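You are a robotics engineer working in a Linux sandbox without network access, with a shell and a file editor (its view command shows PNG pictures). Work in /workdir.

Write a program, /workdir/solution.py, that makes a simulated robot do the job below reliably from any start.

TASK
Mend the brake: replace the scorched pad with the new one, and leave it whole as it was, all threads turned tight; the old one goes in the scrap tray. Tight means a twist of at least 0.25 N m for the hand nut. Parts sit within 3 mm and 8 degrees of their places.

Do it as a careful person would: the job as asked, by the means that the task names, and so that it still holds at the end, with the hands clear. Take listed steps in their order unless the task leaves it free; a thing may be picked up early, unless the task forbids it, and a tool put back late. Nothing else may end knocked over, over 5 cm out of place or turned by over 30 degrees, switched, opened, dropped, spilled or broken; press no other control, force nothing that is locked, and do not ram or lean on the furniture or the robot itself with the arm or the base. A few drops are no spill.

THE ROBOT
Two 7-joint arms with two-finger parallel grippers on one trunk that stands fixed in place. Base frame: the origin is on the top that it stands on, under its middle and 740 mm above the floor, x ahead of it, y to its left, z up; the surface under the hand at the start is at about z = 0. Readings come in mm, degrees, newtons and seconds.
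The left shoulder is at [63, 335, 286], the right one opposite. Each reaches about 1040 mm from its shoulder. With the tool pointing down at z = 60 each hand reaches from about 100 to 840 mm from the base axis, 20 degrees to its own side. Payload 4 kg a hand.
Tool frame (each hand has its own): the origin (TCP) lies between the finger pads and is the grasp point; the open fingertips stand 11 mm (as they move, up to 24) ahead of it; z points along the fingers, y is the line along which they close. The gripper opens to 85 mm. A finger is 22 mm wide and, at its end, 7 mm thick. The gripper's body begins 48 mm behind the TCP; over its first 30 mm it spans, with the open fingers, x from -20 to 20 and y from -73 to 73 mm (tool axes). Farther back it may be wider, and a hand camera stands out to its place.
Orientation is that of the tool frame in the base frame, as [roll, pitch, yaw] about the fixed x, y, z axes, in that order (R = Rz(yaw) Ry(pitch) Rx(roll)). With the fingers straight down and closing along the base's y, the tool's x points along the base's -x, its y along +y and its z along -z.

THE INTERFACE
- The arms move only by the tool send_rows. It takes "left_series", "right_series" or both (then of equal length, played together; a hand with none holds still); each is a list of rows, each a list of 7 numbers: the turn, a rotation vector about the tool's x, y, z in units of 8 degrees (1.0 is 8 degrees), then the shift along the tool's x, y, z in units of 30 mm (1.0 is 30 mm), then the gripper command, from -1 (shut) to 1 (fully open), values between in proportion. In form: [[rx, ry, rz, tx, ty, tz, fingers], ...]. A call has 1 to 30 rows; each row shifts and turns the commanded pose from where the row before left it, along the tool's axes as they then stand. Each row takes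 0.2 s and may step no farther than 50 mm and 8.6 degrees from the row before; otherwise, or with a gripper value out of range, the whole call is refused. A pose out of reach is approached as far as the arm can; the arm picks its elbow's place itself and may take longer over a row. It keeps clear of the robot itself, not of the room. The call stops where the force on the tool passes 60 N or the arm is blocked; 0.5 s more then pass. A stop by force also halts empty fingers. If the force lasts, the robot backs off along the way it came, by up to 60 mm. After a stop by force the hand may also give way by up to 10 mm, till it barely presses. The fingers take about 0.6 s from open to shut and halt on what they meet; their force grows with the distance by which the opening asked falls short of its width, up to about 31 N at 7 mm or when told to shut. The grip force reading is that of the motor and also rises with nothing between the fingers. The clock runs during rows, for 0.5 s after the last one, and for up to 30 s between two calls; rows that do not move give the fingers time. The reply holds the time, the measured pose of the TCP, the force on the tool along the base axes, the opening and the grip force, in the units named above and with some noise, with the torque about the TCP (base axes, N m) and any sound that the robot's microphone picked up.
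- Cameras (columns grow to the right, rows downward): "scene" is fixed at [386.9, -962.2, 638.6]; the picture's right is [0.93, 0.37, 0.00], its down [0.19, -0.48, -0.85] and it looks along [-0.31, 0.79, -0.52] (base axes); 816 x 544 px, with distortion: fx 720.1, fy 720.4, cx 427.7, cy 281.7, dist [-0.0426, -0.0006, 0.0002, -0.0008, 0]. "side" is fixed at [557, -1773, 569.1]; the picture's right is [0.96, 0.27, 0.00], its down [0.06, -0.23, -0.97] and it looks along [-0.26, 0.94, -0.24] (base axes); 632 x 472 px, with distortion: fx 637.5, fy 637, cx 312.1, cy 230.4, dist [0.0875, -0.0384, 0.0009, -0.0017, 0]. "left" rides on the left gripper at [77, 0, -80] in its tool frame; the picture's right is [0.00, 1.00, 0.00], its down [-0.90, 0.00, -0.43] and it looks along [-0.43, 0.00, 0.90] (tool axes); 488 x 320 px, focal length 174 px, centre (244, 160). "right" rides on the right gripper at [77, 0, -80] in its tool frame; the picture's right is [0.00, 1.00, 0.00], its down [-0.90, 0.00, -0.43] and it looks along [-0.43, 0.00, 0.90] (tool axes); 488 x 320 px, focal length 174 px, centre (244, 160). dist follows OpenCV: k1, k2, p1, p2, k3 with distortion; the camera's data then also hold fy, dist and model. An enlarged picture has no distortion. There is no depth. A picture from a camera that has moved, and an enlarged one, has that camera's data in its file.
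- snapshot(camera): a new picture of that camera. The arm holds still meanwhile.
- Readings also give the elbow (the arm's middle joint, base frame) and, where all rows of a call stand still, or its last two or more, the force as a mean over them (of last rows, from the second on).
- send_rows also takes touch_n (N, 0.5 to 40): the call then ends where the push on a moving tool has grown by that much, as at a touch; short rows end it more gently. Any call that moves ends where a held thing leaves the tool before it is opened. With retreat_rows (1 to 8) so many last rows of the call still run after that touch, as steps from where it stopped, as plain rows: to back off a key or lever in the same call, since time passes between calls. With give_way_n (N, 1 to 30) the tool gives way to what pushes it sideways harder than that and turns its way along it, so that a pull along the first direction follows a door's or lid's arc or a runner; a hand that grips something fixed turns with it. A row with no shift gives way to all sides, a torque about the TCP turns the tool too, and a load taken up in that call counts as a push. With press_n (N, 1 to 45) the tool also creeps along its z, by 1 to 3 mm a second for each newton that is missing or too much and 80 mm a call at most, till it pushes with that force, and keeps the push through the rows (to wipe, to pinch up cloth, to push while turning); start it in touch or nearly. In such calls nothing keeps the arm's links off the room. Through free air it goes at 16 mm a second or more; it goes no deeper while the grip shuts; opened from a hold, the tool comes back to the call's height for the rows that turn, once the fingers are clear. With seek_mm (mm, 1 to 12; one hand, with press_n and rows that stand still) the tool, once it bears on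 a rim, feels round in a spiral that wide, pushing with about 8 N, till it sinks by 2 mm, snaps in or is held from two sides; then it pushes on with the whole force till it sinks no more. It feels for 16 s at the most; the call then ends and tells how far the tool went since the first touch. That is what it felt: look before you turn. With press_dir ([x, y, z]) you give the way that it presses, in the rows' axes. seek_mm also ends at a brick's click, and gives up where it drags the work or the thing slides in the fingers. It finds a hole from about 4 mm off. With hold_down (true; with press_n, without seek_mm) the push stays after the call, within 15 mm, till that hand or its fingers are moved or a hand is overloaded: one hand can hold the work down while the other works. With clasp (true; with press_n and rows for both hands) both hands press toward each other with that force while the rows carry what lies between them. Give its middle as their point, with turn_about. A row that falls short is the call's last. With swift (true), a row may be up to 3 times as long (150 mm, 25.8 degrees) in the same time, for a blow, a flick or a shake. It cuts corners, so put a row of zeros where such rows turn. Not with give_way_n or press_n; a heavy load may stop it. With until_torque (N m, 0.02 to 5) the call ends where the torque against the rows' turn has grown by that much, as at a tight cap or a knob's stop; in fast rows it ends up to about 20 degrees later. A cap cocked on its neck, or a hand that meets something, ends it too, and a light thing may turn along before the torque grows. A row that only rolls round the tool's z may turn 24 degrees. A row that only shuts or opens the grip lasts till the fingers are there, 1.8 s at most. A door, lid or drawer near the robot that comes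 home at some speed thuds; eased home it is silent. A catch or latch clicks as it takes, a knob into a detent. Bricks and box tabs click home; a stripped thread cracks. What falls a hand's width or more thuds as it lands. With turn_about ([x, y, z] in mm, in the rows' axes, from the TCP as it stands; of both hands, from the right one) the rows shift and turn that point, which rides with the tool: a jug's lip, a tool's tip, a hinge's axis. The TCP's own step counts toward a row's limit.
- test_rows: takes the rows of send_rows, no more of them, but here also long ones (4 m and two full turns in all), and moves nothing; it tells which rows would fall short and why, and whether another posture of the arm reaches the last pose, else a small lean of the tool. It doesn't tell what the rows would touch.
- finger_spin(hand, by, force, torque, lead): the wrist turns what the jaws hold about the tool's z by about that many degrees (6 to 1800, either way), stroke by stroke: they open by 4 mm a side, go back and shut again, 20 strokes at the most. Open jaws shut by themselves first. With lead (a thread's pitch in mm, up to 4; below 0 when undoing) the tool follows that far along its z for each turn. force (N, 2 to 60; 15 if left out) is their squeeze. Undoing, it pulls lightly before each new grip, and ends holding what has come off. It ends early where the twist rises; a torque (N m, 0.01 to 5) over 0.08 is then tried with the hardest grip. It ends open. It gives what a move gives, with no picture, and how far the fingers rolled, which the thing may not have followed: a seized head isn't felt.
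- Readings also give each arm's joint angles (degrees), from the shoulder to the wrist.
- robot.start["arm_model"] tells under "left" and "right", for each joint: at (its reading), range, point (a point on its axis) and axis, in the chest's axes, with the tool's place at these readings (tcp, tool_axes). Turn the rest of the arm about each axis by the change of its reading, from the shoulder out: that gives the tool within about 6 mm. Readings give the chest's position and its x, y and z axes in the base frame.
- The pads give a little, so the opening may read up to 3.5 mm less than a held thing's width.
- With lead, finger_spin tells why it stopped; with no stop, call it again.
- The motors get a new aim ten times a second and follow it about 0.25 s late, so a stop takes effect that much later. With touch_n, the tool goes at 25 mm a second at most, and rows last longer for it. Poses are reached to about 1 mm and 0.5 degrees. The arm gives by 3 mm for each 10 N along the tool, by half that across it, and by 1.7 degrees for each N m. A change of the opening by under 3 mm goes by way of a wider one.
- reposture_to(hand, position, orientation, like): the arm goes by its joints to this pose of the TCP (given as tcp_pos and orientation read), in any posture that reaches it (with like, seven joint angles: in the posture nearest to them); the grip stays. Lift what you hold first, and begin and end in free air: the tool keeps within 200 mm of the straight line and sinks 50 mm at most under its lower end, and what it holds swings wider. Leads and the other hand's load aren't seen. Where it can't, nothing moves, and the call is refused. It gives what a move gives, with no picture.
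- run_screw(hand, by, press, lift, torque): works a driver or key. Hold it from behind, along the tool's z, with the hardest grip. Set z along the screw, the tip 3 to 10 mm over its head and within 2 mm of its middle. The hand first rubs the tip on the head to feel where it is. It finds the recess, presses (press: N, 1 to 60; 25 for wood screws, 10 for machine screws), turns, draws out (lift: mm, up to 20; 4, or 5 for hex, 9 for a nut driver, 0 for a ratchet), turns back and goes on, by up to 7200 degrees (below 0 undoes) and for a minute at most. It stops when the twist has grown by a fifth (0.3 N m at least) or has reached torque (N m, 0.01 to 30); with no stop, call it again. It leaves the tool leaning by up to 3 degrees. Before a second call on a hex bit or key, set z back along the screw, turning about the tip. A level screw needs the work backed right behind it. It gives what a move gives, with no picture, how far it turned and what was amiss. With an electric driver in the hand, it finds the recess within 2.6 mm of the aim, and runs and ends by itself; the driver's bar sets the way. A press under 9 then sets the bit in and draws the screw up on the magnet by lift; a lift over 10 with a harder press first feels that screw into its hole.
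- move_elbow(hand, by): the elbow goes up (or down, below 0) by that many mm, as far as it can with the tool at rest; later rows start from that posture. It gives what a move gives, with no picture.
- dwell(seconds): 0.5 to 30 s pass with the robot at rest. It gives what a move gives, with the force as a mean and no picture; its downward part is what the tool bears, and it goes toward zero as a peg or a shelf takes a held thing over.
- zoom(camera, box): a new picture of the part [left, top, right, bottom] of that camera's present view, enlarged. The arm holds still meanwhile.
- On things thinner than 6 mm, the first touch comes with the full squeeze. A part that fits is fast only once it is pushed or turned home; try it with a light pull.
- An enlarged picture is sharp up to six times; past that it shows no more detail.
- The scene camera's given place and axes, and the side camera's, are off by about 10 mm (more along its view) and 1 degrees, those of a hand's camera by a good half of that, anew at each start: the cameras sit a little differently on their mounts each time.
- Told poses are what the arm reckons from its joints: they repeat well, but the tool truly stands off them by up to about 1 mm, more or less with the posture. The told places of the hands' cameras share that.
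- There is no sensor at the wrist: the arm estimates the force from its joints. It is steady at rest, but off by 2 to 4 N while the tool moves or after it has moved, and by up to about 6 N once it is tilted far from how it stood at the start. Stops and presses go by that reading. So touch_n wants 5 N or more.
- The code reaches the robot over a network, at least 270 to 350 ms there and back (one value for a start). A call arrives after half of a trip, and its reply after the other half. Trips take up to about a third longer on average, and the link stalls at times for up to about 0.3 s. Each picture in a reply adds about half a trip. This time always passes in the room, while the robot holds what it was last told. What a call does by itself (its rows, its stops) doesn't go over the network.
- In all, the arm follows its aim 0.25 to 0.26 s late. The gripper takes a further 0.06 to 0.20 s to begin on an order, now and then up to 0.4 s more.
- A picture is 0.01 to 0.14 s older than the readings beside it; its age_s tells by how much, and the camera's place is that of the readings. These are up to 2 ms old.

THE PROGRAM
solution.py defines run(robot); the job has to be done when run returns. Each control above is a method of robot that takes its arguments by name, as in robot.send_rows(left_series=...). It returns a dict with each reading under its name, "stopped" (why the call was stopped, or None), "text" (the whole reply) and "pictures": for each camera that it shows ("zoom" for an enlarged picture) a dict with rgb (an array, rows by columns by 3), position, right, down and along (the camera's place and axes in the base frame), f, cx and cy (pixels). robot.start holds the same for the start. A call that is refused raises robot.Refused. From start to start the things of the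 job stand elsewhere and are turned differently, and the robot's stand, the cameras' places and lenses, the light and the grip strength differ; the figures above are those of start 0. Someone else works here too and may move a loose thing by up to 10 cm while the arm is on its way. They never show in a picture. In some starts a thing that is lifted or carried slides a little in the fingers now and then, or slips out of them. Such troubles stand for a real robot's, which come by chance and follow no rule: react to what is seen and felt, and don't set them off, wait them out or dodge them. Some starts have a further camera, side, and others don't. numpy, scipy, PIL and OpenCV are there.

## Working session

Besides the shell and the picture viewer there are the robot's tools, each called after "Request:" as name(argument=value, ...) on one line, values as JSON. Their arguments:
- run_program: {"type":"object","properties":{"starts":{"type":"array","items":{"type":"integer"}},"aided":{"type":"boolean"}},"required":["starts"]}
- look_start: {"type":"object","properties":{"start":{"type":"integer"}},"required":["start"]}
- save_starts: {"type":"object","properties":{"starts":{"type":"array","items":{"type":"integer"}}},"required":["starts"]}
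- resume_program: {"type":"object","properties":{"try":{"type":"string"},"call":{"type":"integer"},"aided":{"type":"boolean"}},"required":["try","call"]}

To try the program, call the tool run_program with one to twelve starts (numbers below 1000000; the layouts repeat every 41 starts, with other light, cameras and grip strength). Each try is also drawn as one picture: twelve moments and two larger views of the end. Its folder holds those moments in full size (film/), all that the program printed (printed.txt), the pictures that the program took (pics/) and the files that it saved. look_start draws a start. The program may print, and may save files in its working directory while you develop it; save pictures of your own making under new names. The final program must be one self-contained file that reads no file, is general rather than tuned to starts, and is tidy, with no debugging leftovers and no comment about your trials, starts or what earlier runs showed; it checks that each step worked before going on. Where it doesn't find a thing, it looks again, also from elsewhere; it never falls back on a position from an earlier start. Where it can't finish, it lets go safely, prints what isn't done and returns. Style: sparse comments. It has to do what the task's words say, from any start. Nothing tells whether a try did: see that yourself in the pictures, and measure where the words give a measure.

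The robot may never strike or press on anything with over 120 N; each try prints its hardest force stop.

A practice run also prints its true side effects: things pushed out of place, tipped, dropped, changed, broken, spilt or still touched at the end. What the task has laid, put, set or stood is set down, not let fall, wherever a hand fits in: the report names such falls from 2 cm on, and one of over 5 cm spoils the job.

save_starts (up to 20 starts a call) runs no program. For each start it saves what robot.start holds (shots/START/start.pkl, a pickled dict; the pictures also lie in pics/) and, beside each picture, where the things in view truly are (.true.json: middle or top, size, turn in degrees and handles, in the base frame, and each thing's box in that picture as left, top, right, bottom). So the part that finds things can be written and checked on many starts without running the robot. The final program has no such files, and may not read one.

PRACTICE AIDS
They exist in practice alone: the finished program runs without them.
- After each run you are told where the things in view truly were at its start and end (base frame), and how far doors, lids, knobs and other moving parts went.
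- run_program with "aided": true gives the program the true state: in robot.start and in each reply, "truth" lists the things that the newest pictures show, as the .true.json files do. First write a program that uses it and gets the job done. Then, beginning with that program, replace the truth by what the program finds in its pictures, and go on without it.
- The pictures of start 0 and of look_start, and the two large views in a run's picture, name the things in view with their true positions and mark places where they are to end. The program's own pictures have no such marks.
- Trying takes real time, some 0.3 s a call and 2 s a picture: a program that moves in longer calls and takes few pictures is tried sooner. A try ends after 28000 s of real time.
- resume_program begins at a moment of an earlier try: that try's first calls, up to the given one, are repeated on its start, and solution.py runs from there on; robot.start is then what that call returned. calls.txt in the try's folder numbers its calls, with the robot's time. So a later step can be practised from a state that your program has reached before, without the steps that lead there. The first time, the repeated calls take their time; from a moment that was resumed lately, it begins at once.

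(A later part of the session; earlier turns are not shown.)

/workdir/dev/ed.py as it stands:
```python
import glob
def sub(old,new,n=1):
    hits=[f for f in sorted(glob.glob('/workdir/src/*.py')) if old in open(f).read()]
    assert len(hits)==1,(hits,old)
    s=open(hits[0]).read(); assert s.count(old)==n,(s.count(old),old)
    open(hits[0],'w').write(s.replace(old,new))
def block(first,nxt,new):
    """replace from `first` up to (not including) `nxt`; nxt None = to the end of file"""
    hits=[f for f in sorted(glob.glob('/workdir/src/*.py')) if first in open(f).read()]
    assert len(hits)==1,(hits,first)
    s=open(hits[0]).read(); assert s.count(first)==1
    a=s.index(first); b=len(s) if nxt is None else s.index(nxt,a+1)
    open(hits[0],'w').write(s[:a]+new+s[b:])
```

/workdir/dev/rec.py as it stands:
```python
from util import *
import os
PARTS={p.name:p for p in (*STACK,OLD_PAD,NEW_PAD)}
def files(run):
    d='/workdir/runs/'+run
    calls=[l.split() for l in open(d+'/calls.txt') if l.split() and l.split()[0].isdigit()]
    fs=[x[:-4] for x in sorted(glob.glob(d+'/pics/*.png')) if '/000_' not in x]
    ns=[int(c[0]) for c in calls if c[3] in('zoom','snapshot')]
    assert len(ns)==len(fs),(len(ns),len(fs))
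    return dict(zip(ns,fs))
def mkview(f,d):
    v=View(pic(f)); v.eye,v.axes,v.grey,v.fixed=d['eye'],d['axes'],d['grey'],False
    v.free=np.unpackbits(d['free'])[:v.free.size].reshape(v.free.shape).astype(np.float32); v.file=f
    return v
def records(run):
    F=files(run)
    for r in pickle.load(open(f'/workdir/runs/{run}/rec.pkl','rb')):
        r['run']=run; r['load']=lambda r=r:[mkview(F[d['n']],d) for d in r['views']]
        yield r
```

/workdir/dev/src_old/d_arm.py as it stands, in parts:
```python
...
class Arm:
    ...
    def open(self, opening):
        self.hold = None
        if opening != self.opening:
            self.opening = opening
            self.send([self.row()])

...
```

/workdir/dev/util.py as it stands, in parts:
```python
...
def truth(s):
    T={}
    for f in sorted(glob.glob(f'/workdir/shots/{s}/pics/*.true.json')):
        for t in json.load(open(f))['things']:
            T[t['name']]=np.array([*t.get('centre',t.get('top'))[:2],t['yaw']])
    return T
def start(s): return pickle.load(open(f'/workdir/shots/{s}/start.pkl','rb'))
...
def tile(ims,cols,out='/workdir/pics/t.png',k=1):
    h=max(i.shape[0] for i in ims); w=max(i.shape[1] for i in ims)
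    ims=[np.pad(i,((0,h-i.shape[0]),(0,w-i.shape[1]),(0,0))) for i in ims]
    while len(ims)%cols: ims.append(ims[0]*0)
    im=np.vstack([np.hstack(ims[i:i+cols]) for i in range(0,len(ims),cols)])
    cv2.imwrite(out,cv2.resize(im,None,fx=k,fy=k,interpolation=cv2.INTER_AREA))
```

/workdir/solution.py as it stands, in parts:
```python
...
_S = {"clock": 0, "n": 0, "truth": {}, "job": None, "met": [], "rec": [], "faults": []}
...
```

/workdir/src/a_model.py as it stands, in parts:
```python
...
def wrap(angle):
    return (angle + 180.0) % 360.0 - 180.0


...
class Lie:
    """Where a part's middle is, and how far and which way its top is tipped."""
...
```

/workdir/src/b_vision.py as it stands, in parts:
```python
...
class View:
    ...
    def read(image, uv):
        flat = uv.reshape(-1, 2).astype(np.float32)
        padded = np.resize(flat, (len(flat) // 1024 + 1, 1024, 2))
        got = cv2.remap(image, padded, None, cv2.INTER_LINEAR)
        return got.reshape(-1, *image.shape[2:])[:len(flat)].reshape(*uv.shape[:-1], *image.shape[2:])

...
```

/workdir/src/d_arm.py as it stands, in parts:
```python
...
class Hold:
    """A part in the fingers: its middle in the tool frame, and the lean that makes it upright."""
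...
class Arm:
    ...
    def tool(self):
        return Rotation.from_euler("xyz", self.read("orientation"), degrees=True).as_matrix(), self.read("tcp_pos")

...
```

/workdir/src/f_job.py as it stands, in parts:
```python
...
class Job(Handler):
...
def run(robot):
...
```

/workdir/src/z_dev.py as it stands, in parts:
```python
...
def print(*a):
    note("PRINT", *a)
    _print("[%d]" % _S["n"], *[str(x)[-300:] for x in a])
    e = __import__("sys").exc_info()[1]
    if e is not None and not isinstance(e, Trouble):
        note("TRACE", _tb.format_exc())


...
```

Request:
run_program(starts=[88,91,96,97,98,100,102,104,105,106,107,108], aided=true)

```text
start 88: the program ran to its end; ended at 570 s after 246 calls; force stops 0; side effects: none; picture: runs/017_start88/film.png
truly, at the start (base frame, mm): new pad middle [274.0, -480.0, 10.0], turned 177.0 degrees; pad middle [243.0, -314.0, 32.0], turned -45.0 degrees; pad middle [255.0, -272.0, 32.0], turned -45.0 degrees; pressure plate middle [212.0, -283.0, 52.0], turned -45.0 degrees; brake spring middle [212.0, -283.0, 73.0], turned -45.0 degrees; thrust collar middle [212.0, -283.0, 88.0], turned -45.0 degrees; hand nut middle [212.0, -283.0, 102.0], turned -45.0 degrees; scorched pad middle [201.0, -325.0, 32.0], turned -45.0 degrees; scrap tray top [467.0, -453.0, 4.0], turned -45.0 degrees; leaflet middle [358.0, -115.0, 133.0], turned -43.0 degrees; scrap tray middle [467.0, -453.0, 15.0], turned -45.0 degrees
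truly, at the end (base frame, mm): new pad middle [201.0, -326.0, 32.0], turned 151.0 degrees; pad middle [243.0, -314.0, 32.0], turned -45.0 degrees; pad middle [255.0, -272.0, 32.0], turned -45.0 degrees; pressure plate middle [212.0, -283.0, 52.0], turned -45.0 degrees; brake spring middle [212.0, -283.0, 73.0], turned -45.0 degrees; thrust collar middle [212.0, -282.0, 88.0], turned -32.0 degrees; hand nut middle [212.0, -283.0, 102.0], turned 107.0 degrees; scorched pad middle [467.0, -449.0, 14.0], turned 10.0 degrees; scrap tray top [467.0, -453.0, 4.0], turned -45.0 degrees; leaflet middle [358.0, -115.0, 133.0], turned -43.0 degrees; scrap tray middle [467.0, -453.0, 15.0], turned -45.0 degrees
[246] The brake is mended.

start 91: the program ran to its end; ended at 576 s after 251 calls; force stops 0; side effects: none; picture: runs/017_start91/film.png
truly, at the start (base frame, mm): new pad middle [316.0, -453.0, 10.0], turned -156.0 degrees; pad middle [243.0, -314.0, 32.0], turned -45.0 degrees; pressure plate middle [212.0, -283.0, 52.0], turned -45.0 degrees; brake spring middle [212.0, -283.0, 73.0], turned -45.0 degrees; thrust collar middle [212.0, -283.0, 88.0], turned -45.0 degrees; hand nut middle [212.0, -283.0, 102.0], turned -45.0 degrees; scorched pad middle [201.0, -325.0, 32.0], turned -45.0 degrees; scrap tray top [467.0, -453.0, 4.0], turned -45.0 degrees; scrap tray middle [467.0, -453.0, 15.0], turned -45.0 degrees; leaflet middle [395.0, -35.0, 133.0], turned -29.0 degrees
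truly, at the end (base frame, mm): new pad middle [200.0, -325.0, 32.0], turned 178.0 degrees; pad middle [243.0, -314.0, 32.0], turned -45.0 degrees; pad middle [255.0, -271.0, 32.0], turned -45.0 degrees; pad middle [224.0, -240.0, 32.0], turned -45.0 degrees; pad middle [181.0, -252.0, 32.0], turned -45.0 degrees; pad middle [170.0, -294.0, 32.0], turned -45.0 degrees; pressure plate middle [212.0, -283.0, 52.0], turned 14.0 degrees; brake spring middle [212.0, -282.0, 73.0], turned -47.0 degrees; thrust collar middle [212.0, -283.0, 88.0], turned -48.0 degrees; hand nut middle [212.0, -283.0, 102.0], turned 95.0 degrees; scorched pad middle [447.0, -428.0, 14.0], turned -4.0 degrees; scrap tray top [467.0, -453.0, 4.0], turned -45.0 degrees; leaflet middle [395.0, -35.0, 133.0], turned -29.0 degrees; scrap tray middle [467.0, -453.0, 15.0], turned -45.0 degrees
[251] The brake is mended.

start 96: the program ran to its end; ended at 550 s after 245 calls; force stops 0; side effects: none; picture: runs/017_start96/film.png
truly, at the start (base frame, mm): new pad middle [392.0, -369.0, 10.0], turned -156.0 degrees; pad middle [243.0, -314.0, 32.0], turned -45.0 degrees; pad middle [170.0, -294.0, 32.0], turned -45.0 degrees; pressure plate middle [212.0, -283.0, 52.0], turned -45.0 degrees; brake spring middle [212.0, -283.0, 73.0], turned -45.0 degrees; thrust collar middle [212.0, -283.0, 88.0], turned -45.0 degrees; hand nut middle [212.0, -283.0, 102.0], turned -45.0 degrees; scorched pad middle [201.0, -325.0, 32.0], turned -45.0 degrees; scrap tray top [225.0, -486.0, 4.0], turned -32.0 degrees; leaflet middle [435.0, -176.0, 133.0], turned -42.0 degrees; scrap tray middle [225.0, -486.0, 15.0], turned -32.0 degrees
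truly, at the end (base frame, mm): new pad middle [201.0, -326.0, 32.0], turned 177.0 degrees; pad middle [243.0, -314.0, 32.0], turned -45.0 degrees; pad middle [170.0, -294.0, 32.0], turned -45.0 degrees; pressure plate middle [212.0, -283.0, 52.0], turned -30.0 degrees; brake spring middle [213.0, -283.0, 73.0], turned -30.0 degrees; thrust collar middle [212.0, -283.0, 88.0], turned -47.0 degrees; hand nut middle [212.0, -283.0, 102.0], turned 139.0 degrees; scorched pad middle [228.0, -480.0, 14.0], turned -33.0 degrees; scrap tray top [225.0, -487.0, 4.0], turned -32.0 degrees; scrap tray middle [225.0, -487.0, 15.0], turned -32.0 degrees; leaflet middle [435.0, -176.0, 133.0], turned -42.0 degrees
[245] The brake is mended.

start 97: the program ran to its end; ended at 660 s after 296 calls; force stops 0; side effects: none; picture: runs/017_start97/film.png
truly, at the start (base frame, mm): new pad middle [275.0, -437.0, 10.0], turned -116.0 degrees; pad middle [172.0, -243.0, 32.0], turned -45.0 degrees; pad middle [184.0, -201.0, 32.0], turned -45.0 degrees; pressure plate middle [141.0, -212.0, 52.0], turned -45.0 degrees; brake spring middle [141.0, -212.0, 73.0], turned -45.0 degrees; thrust collar middle [141.0, -212.0, 88.0], turned -45.0 degrees; hand nut middle [141.0, -212.0, 102.0], turned -45.0 degrees; scorched pad middle [130.0, -255.0, 32.0], turned -45.0 degrees; scrap tray top [396.0, -382.0, 4.0], turned -45.0 degrees; scrap tray middle [396.0, -382.0, 15.0], turned -45.0 degrees; leaflet middle [294.0, 62.0, 133.0], turned -43.0 degrees
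truly, at the end (base frame, mm): new pad middle [130.0, -254.0, 32.0], turned -104.0 degrees; pad middle [172.0, -244.0, 32.0], turned -45.0 degrees; pad middle [184.0, -201.0, 32.0], turned -45.0 degrees; pressure plate middle [142.0, -212.0, 52.0], turned -50.0 degrees; brake spring middle [141.0, -213.0, 73.0], turned -43.0 degrees; thrust collar middle [142.0, -212.0, 88.0], turned -60.0 degrees; hand nut middle [141.0, -212.0, 102.0], turned -24.0 degrees; scorched pad middle [395.0, -379.0, 14.0], turned -27.0 degrees; scrap tray top [396.0, -382.0, 4.0], turned -45.0 degrees; scrap tray middle [396.0, -382.0, 15.0], turned -45.0 degrees; leaflet middle [294.0, 62.0, 133.0], turned -43.0 degrees
[110] Setback: the brake spring slipped out of the fingers.
[220] Setback: the thrust collar slipped out of the fingers.
[296] The brake is mended.

start 98: the program ran to its end; ended at 504 s after 230 calls; force stops 0; side effects: none; picture: runs/017_start98/film.png
truly, at the start (base frame, mm): new pad middle [118.0, 23.0, 10.0], turned 167.0 degrees; pad middle [150.0, 106.0, 32.0], turned -90.0 degrees; pad middle [188.0, 128.0, 32.0], turned -90.0 degrees; pad middle [150.0, 194.0, 32.0], turned -90.0 degrees; pressure plate middle [150.0, 150.0, 52.0], turned -90.0 degrees; brake spring middle [150.0, 150.0, 73.0], turned -90.0 degrees; thrust collar middle [150.0, 150.0, 88.0], turned -90.0 degrees; hand nut middle [150.0, 150.0, 102.0], turned -90.0 degrees; scorched pad middle [112.0, 128.0, 32.0], turned -90.0 degrees; scrap tray top [210.0, -150.0, 4.0], turned -90.0 degrees; leaflet middle [499.0, 121.0, 133.0], turned -98.0 degrees; scrap tray middle [210.0, -150.0, 15.0], turned -90.0 degrees
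truly, at the end (base frame, mm): new pad middle [112.0, 128.0, 32.0], turned 156.0 degrees; pad middle [150.0, 106.0, 32.0], turned -90.0 degrees; pad middle [188.0, 128.0, 32.0], turned -90.0 degrees; pad middle [150.0, 194.0, 32.0], turned -90.0 degrees; pressure plate middle [150.0, 150.0, 52.0], turned 0.0 degrees; brake spring middle [150.0, 150.0, 73.0], turned -105.0 degrees; thrust collar middle [150.0, 150.0, 88.0], turned -74.0 degrees; hand nut middle [150.0, 150.0, 102.0], turned 49.0 degrees; scorched pad middle [209.0, -151.0, 14.0], turned -124.0 degrees; scrap tray top [210.0, -150.0, 4.0], turned -90.0 degrees; scrap tray middle [210.0, -150.0, 15.0], turned -90.0 degrees; leaflet middle [499.0, 121.0, 133.0], turned -98.0 degrees
[230] The brake is mended.

start 100: the program ran to its end; ended at 720 s after 317 calls; force stops 0; side effects: none; picture: runs/017_start100/film.png
truly, at the start (base frame, mm): new pad middle [229.0, -540.0, 10.0], turned -142.0 degrees; pad middle [243.0, -314.0, 32.0], turned -45.0 degrees; pad middle [255.0, -272.0, 32.0], turned -45.0 degrees; pressure plate middle [212.0, -283.0, 52.0], turned -45.0 degrees; brake spring middle [212.0, -283.0, 73.0], turned -45.0 degrees; thrust collar middle [212.0, -283.0, 88.0], turned -45.0 degrees; hand nut middle [212.0, -283.0, 102.0], turned -45.0 degrees; scorched pad middle [201.0, -325.0, 32.0], turned -45.0 degrees; scrap tray top [381.0, -381.0, 4.0], turned 155.0 degrees; leaflet middle [527.0, -160.0, 133.0], turned -36.0 degrees; scrap tray middle [381.0, -381.0, 15.0], turned 155.0 degrees
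truly, at the end (base frame, mm): new pad middle [200.0, -325.0, 32.0], turned -77.0 degrees; pad middle [243.0, -314.0, 32.0], turned -45.0 degrees; pad middle [255.0, -272.0, 32.0], turned -45.0 degrees; pressure plate middle [212.0, -283.0, 52.0], turned 74.0 degrees; brake spring middle [212.0, -283.0, 73.0], turned -69.0 degrees; thrust collar middle [212.0, -283.0, 88.0], turned 117.0 degrees; hand nut middle [212.0, -283.0, 102.0], turned -63.0 degrees; scorched pad middle [384.0, -379.0, 14.0], turned -34.0 degrees; scrap tray top [381.0, -381.0, 4.0], turned 155.0 degrees; scrap tray middle [381.0, -381.0, 15.0], turned 155.0 degrees; leaflet middle [527.0, -160.0, 133.0], turned -36.0 degrees
[90] Setback: the thrust collar slipped out of the fingers.
[108] Setback: the brake spring slipped out of the fingers.
[200] Setback: the pressure plate slipped out of the fingers.
[231] Setback: the brake spring slipped out of the fingers.
[317] The brake is mended.

start 102: the program ran to its end; ended at 624 s after 267 calls; force stops 0; side effects: none; picture: runs/017_start102/film.png
truly, at the start (base frame, mm): new pad middle [173.0, -124.0, 10.0], turned -169.0 degrees; pad middle [50.0, -106.0, 32.0], turned 90.0 degrees; pad middle [88.0, -172.0, 32.0], turned 90.0 degrees; pressure plate middle [50.0, -150.0, 52.0], turned 90.0 degrees; brake spring middle [50.0, -150.0, 73.0], turned 90.0 degrees; thrust collar middle [50.0, -150.0, 88.0], turned 90.0 degrees; hand nut middle [50.0, -150.0, 102.0], turned 90.0 degrees; scorched pad middle [88.0, -128.0, 32.0], turned 90.0 degrees; scrap tray top [156.0, 20.0, 4.0], turned -133.0 degrees
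truly, at the end (base frame, mm): new pad middle [88.0, -128.0, 32.0], turned 119.0 degrees; pad middle [50.0, -106.0, 32.0], turned 90.0 degrees; pad middle [88.0, -172.0, 32.0], turned 90.0 degrees; pressure plate middle [50.0, -150.0, 52.0], turned 105.0 degrees; brake spring middle [49.0, -150.0, 73.0], turned 87.0 degrees; thrust collar middle [50.0, -150.0, 88.0], turned 105.0 degrees; hand nut middle [50.0, -150.0, 102.0], turned -137.0 degrees; scorched pad middle [159.0, 21.0, 14.0], turned 176.0 degrees; scrap tray top [156.0, 20.0, 4.0], turned -133.0 degrees; scrap tray middle [156.0, 20.0, 15.0], turned -133.0 degrees; leaflet middle [-207.0, -150.0, 133.0], turned 87.0 degrees
[227] Setback: the hand nut is not where it should be.
[267] The brake is mended.

start 104: the program ran to its end; ended at 579 s after 249 calls; force stops 0; side effects: none; picture: runs/017_start104/film.png
truly, at the start (base frame, mm): new pad middle [247.0, -542.0, 10.0], turned -160.0 degrees; pad middle [243.0, -314.0, 32.0], turned -45.0 degrees; pad middle [223.0, -240.0, 32.0], turned -45.0 degrees; pad middle [181.0, -252.0, 32.0], turned -45.0 degrees; pad middle [170.0, -294.0, 32.0], turned -45.0 degrees; pressure plate middle [212.0, -283.0, 52.0], turned -45.0 degrees; brake spring middle [212.0, -283.0, 73.0], turned -45.0 degrees; thrust collar middle [212.0, -283.0, 88.0], turned -45.0 degrees; hand nut middle [212.0, -283.0, 102.0], turned -45.0 degrees; scorched pad middle [201.0, -325.0, 32.0], turned -45.0 degrees; scrap tray top [375.0, -381.0, 4.0], turned 8.0 degrees; leaflet middle [456.0, -79.0, 133.0], turned -60.0 degrees; scrap tray middle [375.0, -381.0, 15.0], turned 8.0 degrees
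truly, at the end (base frame, mm): new pad middle [201.0, -325.0, 32.0], turned -141.0 degrees; pad middle [243.0, -314.0, 32.0], turned -43.0 degrees; pad middle [223.0, -240.0, 32.0], turned -45.0 degrees; pad middle [181.0, -252.0, 32.0], turned -45.0 degrees; pad middle [170.0, -294.0, 32.0], turned -45.0 degrees; pressure plate middle [212.0, -283.0, 52.0], turned 14.0 degrees; brake spring middle [213.0, -283.0, 73.0], turned -35.0 degrees; thrust collar middle [212.0, -283.0, 88.0], turned -32.0 degrees; hand nut middle [212.0, -283.0, 102.0], turned -78.0 degrees; scorched pad middle [371.0, -377.0, 14.0], turned -34.0 degrees; scrap tray top [375.0, -381.0, 4.0], turned 8.0 degrees; scrap tray middle [375.0, -381.0, 15.0], turned 8.0 degrees; leaflet middle [456.0, -79.0, 133.0], turned -60.0 degrees
[249] The brake is mended.

start 105: the program ran to its end; ended at 578 s after 251 calls; force stops 0; side effects: none; picture: runs/017_start105/film.png
truly, at the start (base frame, mm): new pad middle [291.0, -422.0, 10.0], turned 164.0 degrees; pad middle [243.0, -314.0, 32.0], turned -45.0 degrees; pressure plate middle [212.0, -283.0, 52.0], turned -45.0 degrees; brake spring middle [212.0, -283.0, 73.0], turned -45.0 degrees; thrust collar middle [212.0, -283.0, 88.0], turned -45.0 degrees; hand nut middle [212.0, -283.0, 102.0], turned -45.0 degrees; scorched pad middle [201.0, -325.0, 32.0], turned -45.0 degrees; scrap tray top [467.0, -453.0, 4.0], turned -45.0 degrees; leaflet middle [448.0, -113.0, 133.0], turned -52.0 degrees; scrap tray middle [467.0, -453.0, 15.0], turned -45.0 degrees
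truly, at the end (base frame, mm): new pad middle [200.0, -325.0, 32.0], turned 116.0 degrees; pad middle [244.0, -314.0, 32.0], turned -45.0 degrees; pressure plate middle [212.0, -283.0, 52.0], turned -33.0 degrees; brake spring middle [213.0, -283.0, 73.0], turned -46.0 degrees; thrust collar middle [212.0, -282.0, 88.0], turned -48.0 degrees; hand nut middle [212.0, -283.0, 102.0], turned 91.0 degrees; scorched pad middle [468.0, -451.0, 14.0], turned 20.0 degrees; scrap tray top [467.0, -453.0, 4.0], turned -45.0 degrees; leaflet middle [448.0, -113.0, 133.0], turned -52.0 degrees; scrap tray middle [467.0, -453.0, 15.0], turned -45.0 degrees
[251] The brake is mended.

start 106: the program ran to its end; ended at 615 s after 270 calls; force stops 0; side effects: none; picture: runs/017_start106/film.png
truly, at the start (base frame, mm): new pad middle [244.0, -306.0, 10.0], turned -99.0 degrees; pad middle [172.0, -243.0, 32.0], turned -45.0 degrees; pad middle [110.0, -181.0, 32.0], turned -45.0 degrees; pad middle [99.0, -224.0, 32.0], turned -45.0 degrees; pressure plate middle [141.0, -212.0, 52.0], turned -45.0 degrees; brake spring middle [141.0, -212.0, 73.0], turned -45.0 degrees; thrust collar middle [141.0, -212.0, 88.0], turned -45.0 degrees; hand nut middle [141.0, -212.0, 102.0], turned -45.0 degrees; scorched pad middle [130.0, -255.0, 32.0], turned -45.0 degrees; scrap tray top [240.0, -459.0, 4.0], turned 130.0 degrees; leaflet middle [388.0, -108.0, 133.0], turned -42.0 degrees; scrap tray middle [240.0, -459.0, 15.0], turned 130.0 degrees
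truly, at the end (base frame, mm): new pad middle [130.0, -255.0, 32.0], turned -89.0 degrees; pad middle [173.0, -244.0, 32.0], turned -45.0 degrees; pad middle [110.0, -181.0, 32.0], turned -45.0 degrees; pad middle [99.0, -224.0, 32.0], turned -45.0 degrees; pressure plate middle [142.0, -212.0, 52.0], turned 164.0 degrees; brake spring middle [142.0, -212.0, 73.0], turned 0.0 degrees; thrust collar middle [142.0, -212.0, 88.0], turned -44.0 degrees; hand nut middle [141.0, -212.0, 102.0], turned -35.0 degrees; scorched pad middle [242.0, -458.0, 14.0], turned -41.0 degrees; scrap tray top [240.0, -459.0, 4.0], turned 130.0 degrees; scrap tray middle [240.0, -459.0, 15.0], turned 130.0 degrees; leaflet middle [388.0, -108.0, 133.0], turned -42.0 degrees
[270] The brake is mended.

start 107: the program ran to its end; ended at 537 s after 232 calls; force stops 0; side effects: none; picture: runs/017_start107/film.png
truly, at the start (base frame, mm): new pad middle [329.0, -215.0, 10.0], turned -62.0 degrees; pad middle [243.0, -314.0, 32.0], turned -45.0 degrees; pad middle [255.0, -272.0, 32.0], turned -45.0 degrees; pad middle [170.0, -294.0, 32.0], turned -45.0 degrees; pressure plate middle [212.0, -283.0, 52.0], turned -45.0 degrees; brake spring middle [212.0, -283.0, 73.0], turned -45.0 degrees; thrust collar middle [212.0, -283.0, 88.0], turned -45.0 degrees; hand nut middle [212.0, -283.0, 102.0], turned -45.0 degrees; scorched pad middle [201.0, -325.0, 32.0], turned -45.0 degrees; scrap tray top [291.0, -560.0, 4.0], turned -64.0 degrees; scrap tray middle [291.0, -560.0, 15.0], turned -64.0 degrees; leaflet middle [363.0, -23.0, 133.0], turned -38.0 degrees
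truly, at the end (base frame, mm): new pad middle [200.0, -325.0, 32.0], turned -103.0 degrees; pad middle [243.0, -314.0, 32.0], turned -45.0 degrees; pad middle [255.0, -272.0, 32.0], turned -45.0 degrees; pad middle [170.0, -294.0, 32.0], turned -45.0 degrees; pressure plate middle [212.0, -283.0, 52.0], turned -61.0 degrees; brake spring middle [213.0, -283.0, 73.0], turned -44.0 degrees; thrust collar middle [212.0, -283.0, 88.0], turned -45.0 degrees; hand nut middle [212.0, -283.0, 102.0], turned 113.0 degrees; scorched pad middle [278.0, -536.0, 14.0], turned -17.0 degrees; scrap tray top [291.0, -560.0, 4.0], turned -64.0 degrees; scrap tray middle [291.0, -560.0, 15.0], turned -64.0 degrees; leaflet middle [363.0, -23.0, 133.0], turned -38.0 degrees
[232] The brake is mended.

start 108: the program ran to its end; ended at 919 s after 549 calls; force stops 0; side effects: none; picture: runs/017_start108/film.png
truly, at the start (base frame, mm): new pad middle [185.0, 152.0, 10.0], turned -165.0 degrees; pad middle [50.0, -106.0, 32.0], turned 90.0 degrees; pad middle [12.0, -128.0, 32.0], turned 90.0 degrees; pad middle [88.0, -172.0, 32.0], turned 90.0 degrees; pressure plate middle [50.0, -150.0, 52.0], turned 90.0 degrees; brake spring middle [50.0, -150.0, 73.0], turned 90.0 degrees; thrust collar middle [50.0, -150.0, 88.0], turned 90.0 degrees; hand nut middle [50.0, -150.0, 102.0], turned 90.0 degrees; scorched pad middle [88.0, -128.0, 32.0], turned 90.0 degrees; scrap tray top [194.0, -12.0, 4.0], turned -149.0 degrees
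truly, at the end (base frame, mm): new pad middle [189.0, -340.0, 10.0], turned -101.0 degrees; pad middle [49.0, -106.0, 32.0], turned 90.0 degrees; pad middle [12.0, -128.0, 32.0], turned 90.0 degrees; pad middle [12.0, -172.0, 32.0], turned 90.0 degrees; pad middle [50.0, -194.0, 32.0], turned 90.0 degrees; pad middle [88.0, -172.0, 32.0], turned 90.0 degrees; pressure plate middle [-71.0, -310.0, 11.0], turned 40.0 degrees; brake spring middle [149.0, 80.0, 10.0], turned 60.0 degrees; thrust collar middle [179.0, -270.0, 5.0], turned 105.0 degrees; hand nut middle [189.0, -171.0, 9.0], turned -70.0 degrees; scorched pad middle [192.0, -17.0, 14.0], turned 161.0 degrees; scrap tray top [194.0, -12.0, 4.0], turned -149.0 degrees; scrap tray middle [194.0, -12.0, 15.0], turned -149.0 degrees; leaflet middle [-226.0, -263.0, 133.0], turned 71.0 degrees
[183] Setback: the new pad cannot be brought within reach.
[235] Setback: the new pad cannot be brought within reach.
[287] Setback: the new pad cannot be brought within reach.
[339] Setback: the new pad cannot be brought within reach.
[391] Setback: the new pad cannot be brought within reach.
[443] Setback: the new pad cannot be brought within reach.
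[495] Setback: the new pad cannot be brought within reach.
[547] Setback: the new pad cannot be brought within reach.
[547] Not done: put in the new pad; put in the pressure plate; put in the brake spring; put in the thrust collar; screw the hand nut tight; check the scrap tray; move the hand clear
```

```bash
cd /workdir/dev && ./L 017_start108 128 200 190
```

```text
[128 282] send l 20 {'touch_n': 7} [192.0, -17.6, 36.5] [180. -0.1 -74.9] F [0.9, 1.4, 2.3] w 27.10 ["stopped in row 19 (left hand): touch
[128 282] felt 26.50 10.00 scorched pad [191.9 -17.2 14. ]
[129 283] send l 1 [192.0, -17.7, 36.4] [180. -0.1 -74.9] F [1.0, 2.1, 1.9] w 39.10 
[130 285] send l 5 [191.6, -17.3, 104.7] [180. -0.2 -74.9] F [1.0, -0.9, -0.9] w 39.10 
[131 285] shifted scorched pad [191.9 -17.2 14. ] 20 -> [191.4 -17.2 14. ] tilt 0/0 met 0.76 0.99 true ([192.0, -17.0, 14.0], 0, 161.0)
[131 285] STEP put_in new pad
[133 288] send l 6 [189.1, 148.5, 71.6] [-179.9 12.1 -60. ] F [1.6, 0.9, 2.7] w 39.10 
[134 288] shifted new pad [186.9 152.6 10. ] 12.00 -> [184.4 152.5 10. ] tilt 0/0 met 0.69 0.99 true ([185.0, 152.0, 10.0], 0, -165.0)
[135 290] send l 1 [186.5, 147.9, 71.2] [-179.9 12.1 -60.1] F [1.9, 2.5, 0.1] w 39.10 
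[136 292] send l 10 {'touch_n': 8.0} [186.5, 147.9, 33.8] [-179.9 12.2 -60.1] F [1.4, 1.3, -0.3] w 39.10 
[136 292] felt 33.61 0.19 None None
[137 294] send l 1 [186.6, 147.7, 34.0] [-179.9 12.1 -60.1] F [1.2, 1.4, 0.6] w 27.60 
[137 294] HOLD left new pad [-0.1 -0. 24.6] -12.00 27.60
[138 296] send l 8 {'touch_n': 22} [186.4, 148.3, 71.4] [-179.9 12.1 -60.1] F [0.3, 0.3, 0.2] w 27.60 
[140 302] send l 16 [194.3, -340.9, 73.3] [179.7 12.2 0.1] F [0.4, 0.4, 1.7] w 27.60 
[141 305] send l 13 {'touch_n': 7} [194.6, -340.0, 33.9] [179.9 12.1 0.1] F [1.1, 0.8, 2.9] w 27.60 ["stopped in row 13 (left hand): touch
[141 305] felt 24.01 9.89 new pad [ 189.3 -340.1 9.9]
[142 307] send l 1 [194.6, -339.8, 33.8] [179.9 12.1 0.1] F [0.7, 1.0, 1.8] w 39.10 
[143 308] send l 3 [195.0, -339.4, 72.2] [179.9 12.1 0.1] F [0.5, 1.4, 0.7] w 39.10 
[144 308] shifted new pad [ 189.3 -340.1 10. ] 20 -> [ 189.4 -340. 10. ] tilt 0/0 met 0.63 1.00 true ([189.0, -340.0, 10.0], 0, -105.0)
[146 311] send l 1 [192.4, -339.2, 71.0] [-180. 5.9 -0.3] F [1.5, -0.3, 1.0] w 39.10 
[147 311] shifted new pad [ 189.4 -340. 10. ] 12.00 -> [ 189. -340. 10.] tilt 0/0 met 0.65 0.98 true ([189.0, -340.0, 10.0], 0, -105.0)
[148 313] send l 1 [191.3, -339.9, 72.3] [-180. 5.9 -0.3] F [1.9, 0.4, 0.6] w 39.10 
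[149 316] send l 10 {'touch_n': 8.0} [191.5, -339.7, 33.2] [-180. 5.9 -0.3] F [0.1, -0.1, 2.9] w 39.10 
[149 316] felt 34.00 -0.80 None None
[150 318] send l 1 [191.6, -339.8, 33.7] [-180. 5.9 -0.3] F [-0.2, 0.3, 2.4] w 27.60 
[150 318] HOLD left new pad [-0.1 0. 23.8] -6.00 27.60
[151 320] send l 8 {'touch_n': 22} [191.5, -340.0, 72.2] [180. 5.9 -0.2] F [1.5, -0.3, 0.0] w 27.60 
[153 323] send l 2 [192.1, -339.3, 71.5] [180. 5.9 -0.2] F [1.3, -0.5, 0.1] w 27.60 
[154 326] send l 12 {'touch_n': 7} [192.1, -339.6, 33.5] [180. 5.9 -0.3] F [1.4, 1.2, 3.2] w 27.60 ["stopped in row 12 (left hand): touch
[154 326] felt 23.70 9.80 new pad [ 189.5 -339.6 9.8]
[155 327] send l 1 [192.0, -339.6, 33.4] [180. 5.9 -0.3] F [1.1, 1.2, 2.3] w 39.10 
[156 329] send l 3 [192.2, -339.0, 71.8] [180. 5.9 -0.2] F [0.4, 1.1, 0.5] w 39.10 
[157 329] shifted new pad [ 189.5 -339.6 10. ] 20 -> [ 190. -339.8 10. ] tilt 0/0 met 0.67 1.00 true ([190.0, -340.0, 10.0], 0, -105.0)
[159 331] send l 2 [192.1, -339.3, 72.1] [-180. 5.9 -0.3] F [0.3, 0.1, 0.2] w 39.10 
[160 331] shifted new pad [ 190. -339.8 10. ] 12.00 -> [ 189.9 -339.8 10. ] tilt 0/0 met 0.65 1.00 true ([190.0, -340.0, 10.0], 0, -105.0)
[161 333] send l 1 [192.1, -339.3, 72.1] [-180. 5.9 -0.3] F [0.0, -0.1, 0.1] w 39.10 
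[162 335] send l 10 {'touch_n': 8.0} [192.2, -339.8, 33.2] [-180. 5.9 -0.3] F [1.0, 0.6, 1.1] w 39.10 
[162 335] felt 34.00 -0.80 None None
[163 337] send l 1 [192.2, -339.8, 33.8] [-180. 5.9 -0.3] F [1.1, 1.0, 1.2] w 27.60 
[163 337] HOLD left new pad [ 0.1 -0. 23.9] -6.00 27.60
[164 339] send l 8 {'touch_n': 22} [192.5, -340.2, 72.5] [180. 5.9 -0.2] F [-0.2, 1.2, -0.4] w 27.60 
[166 342] send l 2 [191.9, -339.2, 72.0] [-180. 5.9 -0.3] F [0.2, 0.5, -0.7] w 27.60 
[167 345] send l 13 {'touch_n': 7} [191.7, -339.9, 33.8] [-180. 5.9 -0.3] F [1.1, 0.0, 1.4] w 27.60 ["stopped in row 13 (left hand): touch
[167 345] felt 23.80 10.00 new pad [ 189.4 -339.9 10. ]
[168 347] send l 1 [191.8, -339.9, 33.6] [-180. 5.9 -0.3] F [1.1, 0.1, 1.5] w 39.10 
[169 348] send l 3 [192.4, -338.9, 71.0] [180. 5.9 -0.2] F [0.9, -0.4, 0.5] w 39.10 
[170 348] shifted new pad [ 189.4 -339.9 10. ] 20 -> [ 189.5 -340.3 10. ] tilt 0/0 met 0.66 1.00 true ([190.0, -340.0, 10.0], 0, -105.0)
[172 350] send l 2 [192.4, -340.0, 71.3] [-180. 5.9 -0.3] F [1.2, 0.9, 0.6] w 39.10 
[173 350] shifted new pad [ 189.5 -340.3 10. ] 12.00 -> [ 189.6 -340.2 10. ] tilt 0/0 met 0.66 1.00 true ([190.0, -340.0, 10.0], 0, -105.0)
[174 352] send l 1 [192.1, -340.4, 71.9] [-180. 5.9 -0.3] F [1.0, 0.4, 0.4] w 39.10 
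[175 355] send l 10 {'touch_n': 8.0} [191.9, -339.9, 33.4] [-180. 5.9 -0.3] F [-0.2, 1.8, 1.3] w 39.10 
[175 355] felt 34.00 -0.60 None None
[176 356] send l 1 [191.8, -340.4, 34.0] [-180. 5.9 -0.3] F [0.2, 1.3, 0.7] w 27.60 
[176 356] HOLD left new pad [ 0.3 -0. 24.1] -6.00 27.60
[177 359] send l 8 {'touch_n': 22} [192.1, -340.5, 71.6] [-180. 5.9 -0.3] F [-0.2, -0.5, 0.5] w 27.60 
[179 361] send l 1 [191.4, -339.8, 71.5] [-180. 5.9 -0.3] F [-0.1, 0.1, 1.5] w 27.60 
[180 364] send l 12 {'touch_n': 7} [191.9, -340.3, 34.1] [-180. 5.9 -0.3] F [2.0, 0.6, 2.4] w 27.60 ["stopped in row 12 (left hand): touch
[180 364] felt 24.00 10.10 new pad [ 189.7 -340.3 10.1]
[181 366] send l 1 [191.8, -340.0, 34.0] [-180. 5.9 -0.3] F [1.9, 0.7, 1.6] w 39.10 
[182 367] send l 3 [191.6, -339.5, 72.0] [-180. 5.9 -0.3] F [0.1, -0.2, 0.0] w 39.10 
[183 367] shifted new pad [ 189.7 -340.3 10. ] 20 -> [ 189.5 -340.3 10. ] tilt 0/0 met 0.66 1.00 true ([190.0, -340.0, 10.0], 0, -105.0)
[183 367] PRINT Setback: the new pad cannot be brought within reach.
[185 369] send l 1 [192.5, -340.2, 71.9] [-180. 5.9 -0.3] F [1.1, -0.5, -0.6] w 39.10 
[186 369] shifted new pad [ 189.5 -340.3 10. ] 12.00 -> [ 189.3 -340.5 10. ] tilt 0/0 met 0.66 1.00 true ([190.0, -340.0, 10.0], 0, -105.0)
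[187 371] send l 1 [191.5, -340.8, 72.2] [-180. 5.9 -0.3] F [1.5, 1.2, -0.5] w 39.10 
[188 374] send l 10 {'touch_n': 8.0} [191.4, -340.8, 34.1] [-180. 5.9 -0.3] F [1.6, 0.4, 1.7] w 39.10 
[188 374] felt 34.00 0.10 None None
[189 375] send l 1 [191.4, -340.9, 34.1] [-180. 5.9 -0.3] F [1.8, -0.1, 2.0] w 27.60 
[189 375] HOLD left new pad [ 0.4 -0. 24.2] -6.00 27.60
[190 378] send l 8 {'touch_n': 22} [191.7, -340.8, 72.1] [-180. 5.9 -0.3] F [1.0, 1.3, 0.1] w 27.60 
[192 380] send l 2 [191.7, -339.3, 71.8] [-180. 5.9 -0.3] F [1.1, 0.6, -0.2] w 27.60 
[193 384] send l 12 {'touch_n': 7} [191.3, -340.2, 33.9] [-180. 5.9 -0.3] F [1.3, 1.0, 2.3] w 27.60 ["stopped in row 12 (left hand): touch
[193 384] felt 24.10 9.80 new pad [ 189.2 -340.2 9.8]
[194 385] send l 1 [191.3, -339.7, 33.7] [-180. 5.9 -0.3] F [1.5, 0.0, 0.8] w 39.10 
[195 386] send l 3 [191.9, -339.7, 72.4] [-180. 5.9 -0.3] F [0.1, 0.1, -0.1] w 39.10 
[196 386] shifted new pad [ 189.2 -340.2 10. ] 20 -> [ 189.2 -339.7 10. ] tilt 0/0 met 0.65 1.00 true ([189.0, -340.0, 10.0], 0, -104.0)
[198 388] send l 2 [191.6, -340.0, 72.3] [-180. 5.9 -0.3] F [0.3, 0.2, 0.1] w 39.10 
[199 388] shifted new pad [ 189.2 -339.7 10. ] 12.00 -> [ 189.1 -339.7 10. ] tilt 0/0 met 0.66 0.99 true ([189.0, -340.0, 10.0], 0, -104.0)
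[200 390] send l 1 [191.6, -340.0, 72.3] [-180. 5.9 -0.3] F [0.5, 0.3, 0.0] w 39.10 
```

View /workdir/runs/017_start108/film.png

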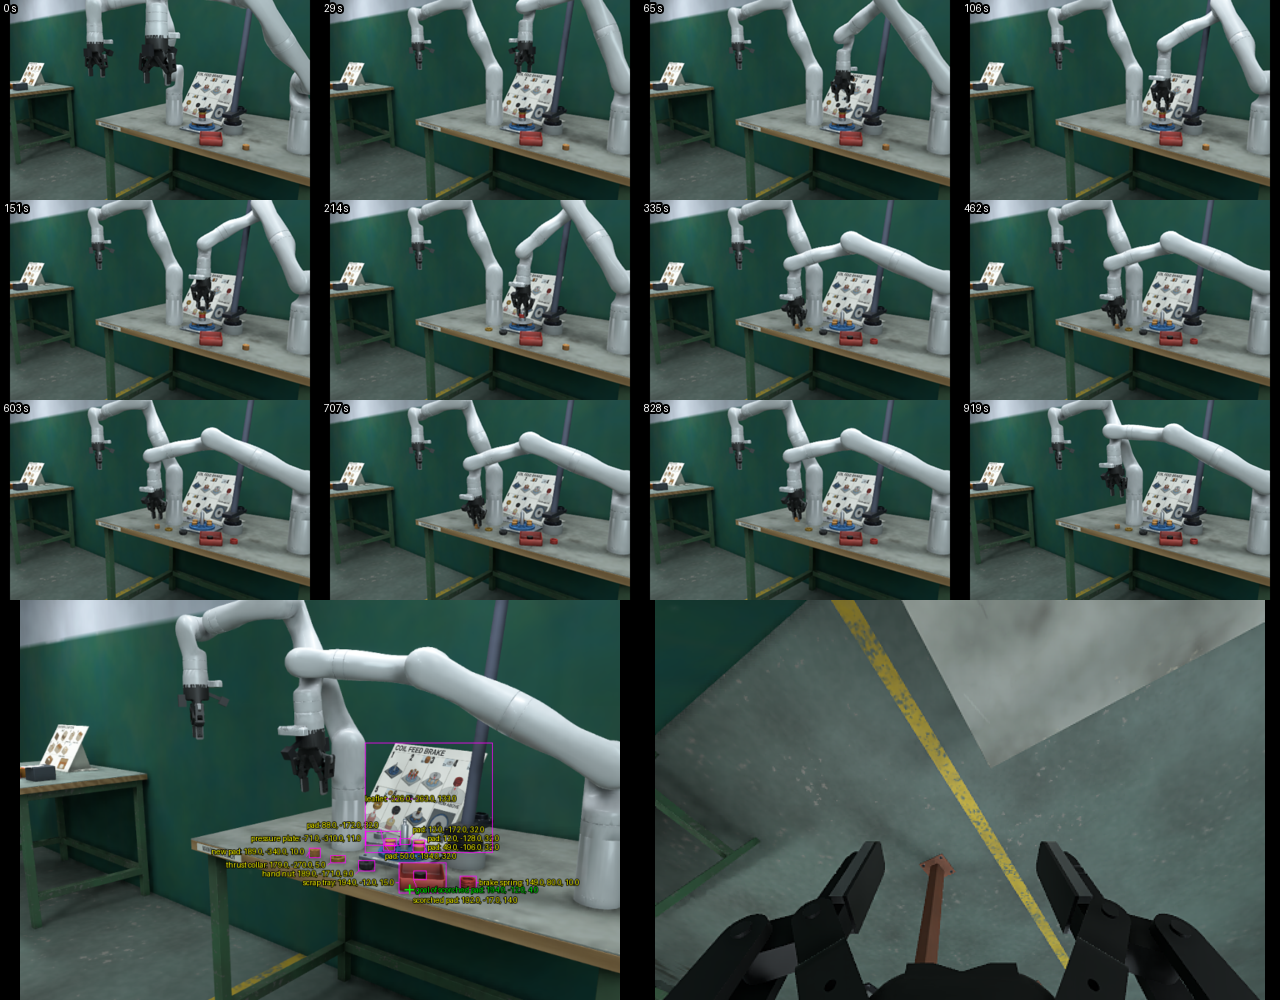

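```bash
cd /workdir/dev && ./L 017_start108 0 127 200 | grep -E "room|HOLD|send r|move r|shifted|align" | cut -c1-170 | tail -32
python - <<'P'
from ed import *
sub('''    e = __import__("sys").exc_info()[1]
''','''    j = _S["job"]
    if j:
        names = lambda d: {p.name: (vars(v) if isinstance(v, Lie) else v) for p, v in d.items()}
        room = dict(vars(j.room), parts=names(j.room.parts), lost=names(j.room.lost), kept_free=[(p and p.name, s, r) for p, s, r in j.room.kept_free])
        _pickle.dump(dict(room=room, readings={k: v for k, v in j.arm.readings.items() if k != "pictures"}, main=j.main.name, arm=j.arm.name, grasps=names(j.seat_grasps),
                          arms=[(a.opening, a.hold and dict(vars(a.hold), part=a.hold.part.name)) for a in j.arms]), open("state_%d.pkl" % _S["n"], "wb"))
    e = __import__("sys").exc_info()[1]
''')
P
cat > state.py <<'P'
from rec import *
class Fake:
    Refused=KeyError
    def __init__(s,st): s.start=st
def load(run,n):
    S=pickle.load(open(f'/workdir/runs/{run}/state_{n}.pkl','rb'))
    j=Job(Fake(start(int(run.split('start')[1])%41)))
    R=S['room']; vars(j.room).update(R)
    j.room.parts={PARTS[k]:Lie(**v) for k,v in R['parts'].items()}; j.room.lost={PARTS[k]:v for k,v in R['lost'].items()}
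    j.room.kept_free=[(p and PARTS[p],s,r) for p,s,r in R['kept_free']]
    j.arm.readings.update(S['readings']); j.seat_grasps={PARTS[k]:v for k,v in S['grasps'].items()}
    for a,(o,h) in zip(j.arms,S['arms']):
        a.opening=o; a.aim=a.tool(); a.hold=h and Hold(**dict(h,part=PARTS[h['part']]))
        if a.name==S['main']: j.main=a
        if a.name==S['arm']: j.arm=a
    return j
P
```

```text
[4 6] move r 0 {'by': 300} [459.1, -479.9, 294.7] [-179.9 0.1 179.9] F [-1.2, -0.4, 1.1] w 85.10 ['right hand out of reach, approached as far as the arm can: row 1']
[6 10] send r 9 [250.3, -480.2, 380.5] [-179.9 0.1 179.9] F [-1.9, -0.9, 1.4] w 85.10 
[12 18] move r 0 {'by': 300} [251.1, -479.8, 380.5] [-179.9 0. 179.9] F [0.5, -1.0, 1.4] w 85.10 ['right hand out of reach, approached as far as the arm can: row 1']
[14 21] send r 12 [224.9, -781.0, 305.3] [179.8 0. 150.2] F [-0.9, -0.9, 1.7] w 85.10 
[25 34] align [ 47.9 -148.1 0.1] 0.93
[25 34] align [ 49.2 -152.9 0.3] 0.94
[25 34] align [ 53.2 -149.3 0.2] 0.92
[25 34] room [ 49.2 -152.9 90.3] leaflet [-354.2 -293.1 73.8] reach [527.8 556. 583. 229. ]
[25 34] align [191.8 -12.1 31.3] 0.50
[25 34] align [192.1 -17.2 30.7] 0.98
[25 34] align [191.5 -11.6 31.3] 0.75
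[25 34] align [193.9 -18.3 31.6] 0.94
[25 34] align [194.7 -14.3 31.5] 0.80
[34 50] STEP make_room
[37 58] shifted hand nut [ 49.2 -152.9 102. ] 10 -> [ 50.2 -149.6 102. ] tilt 0/0 met 0.60 0.99 true ([50.0, -150.0, 102.0], 0, 90.0)
[40 65] shifted hand nut [ 49.2 -152.9 102. ] 10 -> [ 49.5 -149.4 102. ] tilt 0/0 met 0.71 0.99 true ([50.0, -150.0, 102.0], 0, 90.0)
[73 172] HOLD left hand nut [ 0. -0. 18.7] 0.00 41.60
[81 184] shifted hand nut [ 189.4 -169.9 9. ] 20 -> [ 188.3 -170.4 9. ] tilt 0/0 met 0.72 1.00 true ([189.0, -171.0, 9.0], 0, -70.0)
[86 193] HOLD left thrust collar [ 0.2 -0. 19.9] 0.00 40.00
[93 205] shifted thrust collar [ 179.4 -269.5 5. ] 20 -> [ 179.6 -269.4 5. ] tilt 0/0 met 0.71 1.00 true ([179.0, -270.0, 5.0], 0, 105.0)
[97 214] HOLD left brake spring [-0. 0. 18.] 0.00 34.70
[104 228] shifted brake spring [149. 81.1 10. ] 20 -> [149.1 80.8 10. ] tilt 0/0 met 0.67 1.00 true ([149.0, 80.0, 10.0], 0, 60.0)
[108 239] HOLD left pressure plate [ 0.1 -0. 20.9] -0.00 37.30
[116 256] shifted pressure plate [ -70.8 -309.4 10.5] 20 -> [ -70.7 -310.2 10.5] tilt 0/0 met 0.71 1.00 true ([-71.0, -310.0, 11.0], 0, 40.0)
[119 262] align [ 50.2 -150.5 30.2] 0.81
[123 270] HOLD left scorched pad [-0.5 -0. 22.5] -0.00 27.10
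[127 276] align [193. -11.9 31.4] 0.71
```

```bash
cd /workdir/dev && cat > t_leaf.py <<'P'
from util import *
import re,os
for d in sorted(glob.glob('../runs/'+sys.argv[1])):
    L=open(d+'/log.txt').read().split('\n'); s=int(d.split('start')[-1])%41
    m=[l for l in L if ' room ' in l][-1]; nums=[float(x) for x in re.findall(r'-?\d+\.?\d*',m.split('room')[1])]
    T=truth(s).get('leaflet'); 
    print(os.path.basename(d),s,np.array(nums[3:6]),None if T is None else np.r_[nums[3:5]-T[:2],wrap(nums[5]-T[2])],nums[6:10])
P
python t_leaf.py '01[567]_*'; python - <<'P'
from rec import *
F=files('017_start108'); print({n:os.path.basename(f) for n,f in F.items() if n<34})
tile([cv2.resize(cv2.imread(f+'.png'),(488,320)) for n,f in F.items() if 8<=n<26],4,k=0.8)
P
```

```text
015_start0 0 [325.7  -1.8 -40. ] [ 2.7  0.2 -1. ] [590.4, 396.5, 587.8, 232.1]
015_start1 1 [411.6 -87.  -28.7] [-0.4 -1.   1.3] [590.3, 470.6, 587.5, 232.2]
015_start11 11 [ 421.2 -114.8  -57.8] [ 0.2  0.2 -0.8] [579.3, 405.1, 537.9, 229.4]
015_start12 12 [475.5 196.7 -76.4] [-0.5  1.7  0.6] [590.0, 469.8, 586.0, 229.8]
015_start13 13 [393.3 -44.9 -44.2] [ 4.3  2.1 -0.2] [589.4, 394.7, 588.5, 230.5]
015_start28 28 [ 487.8  147.4 -128.5] [-0.2  0.4  0.5] [584.0, 412.2, 590.7, 232.1]
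015_start5 5 [ 341.9 -121.7  -36.9] [ 1.9  0.3 -0.9] [588.5, 464.9, 588.5, 237.3]
015_start7 7 [ 464.9   91.6 -147.5] [-1.1 -1.4  0.5] [586.1, 456.2, 587.1, 231.4]
016_start10 10 [ 406.8 -278.8  -86.2] [ 1.8  0.2 -0.2] [591.1, 366.4, 591.0, 231.0]
016_start17 17 [-146.2 -291.6   84.8] None [574.7, 354.3, 580.7, 229.0]
016_start19 19 [468.2 -35.4 -99.9] [ 2.2 -1.4  0.1] [589.2, 485.6, 592.8, 231.3]
016_start2 2 [ 476.1  -12.9 -102.4] [ 0.1 -0.9 -0.4] [586.4, 464.1, 589.6, 232.0]
016_start21 21 [243.   42.4 -43.9] [1.  2.4 0.1] [221.4, 369.6, 488.4, 234.1]
016_start3 3 [-209.3  -55.8   75.8] None [526.6, 404.5, 589.4, 229.0]
016_start4 4 [381.8 -89.9 -30.1] [ 0.8 -1.9 -1.1] [589.3, 478.2, 593.3, 228.7]
016_start8 8 [491.8  18.2 -84.9] [ 1.8 -0.8  0.1] [584.3, 457.7, 585.7, 236.1]
017_start100 18 [ 526.1 -161.9  -35.4] [-0.9 -1.9  0.6] [592.8, 462.6, 587.3, 235.3]
017_start102 20 [-245.  -168.3   89.7] None [523.6, 391.0, 589.4, 229.0]
017_start104 22 [457.  -79.3 -61.2] [ 1.  -0.3 -1.2] [580.1, 479.7, 587.6, 234.1]
017_start105 23 [ 447.5 -111.6  -52.2] [-0.5  1.4 -0.2] [380.6, 410.4, 585.0, 233.1]
017_start106 24 [ 387.3 -109.6  -42.9] [-0.7 -1.6 -0.9] [591.3, 368.8, 528.6, 225.7]
017_start107 25 [363.8 -22.5 -37.2] [0.8 0.5 0.8] [587.0, 416.2, 587.6, 233.8]
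017_start108 26 [-354.2 -293.1   73.8] None [527.8, 556.0, 583.0, 229.0]
017_start88 6 [ 361.9 -114.1  -42.4] [3.9 0.9 0.6] [589.3, 429.6, 589.0, 231.0]
017_start91 9 [398.3 -31.4 -29.1] [ 3.3  3.6 -0.1] [591.1, 480.2, 585.4, 232.8]
017_start96 14 [ 433.6 -176.9  -42.9] [-1.4 -0.9 -0.9] [588.3, 362.6, 588.9, 230.5]
017_start97 15 [295.9  64.9 -43.2] [ 1.9  2.9 -0.2] [570.3, 407.6, 486.1, 234.6]
017_start98 16 [498.5 122.4 -97.1] [-0.5  1.4  0.9] [591.1, 469.9, 584.9, 231.9]
{3: '003_zoom', 7: '008_zoom', 8: '009_left', 9: '010_right', 10: '012_scene', 11: '013_side', 17: '021_left', 20: '025_left', 23: '029_left', 24: '030_scene', 25: '031_side', 28: '035_left', 31: '039_zoom'}
```

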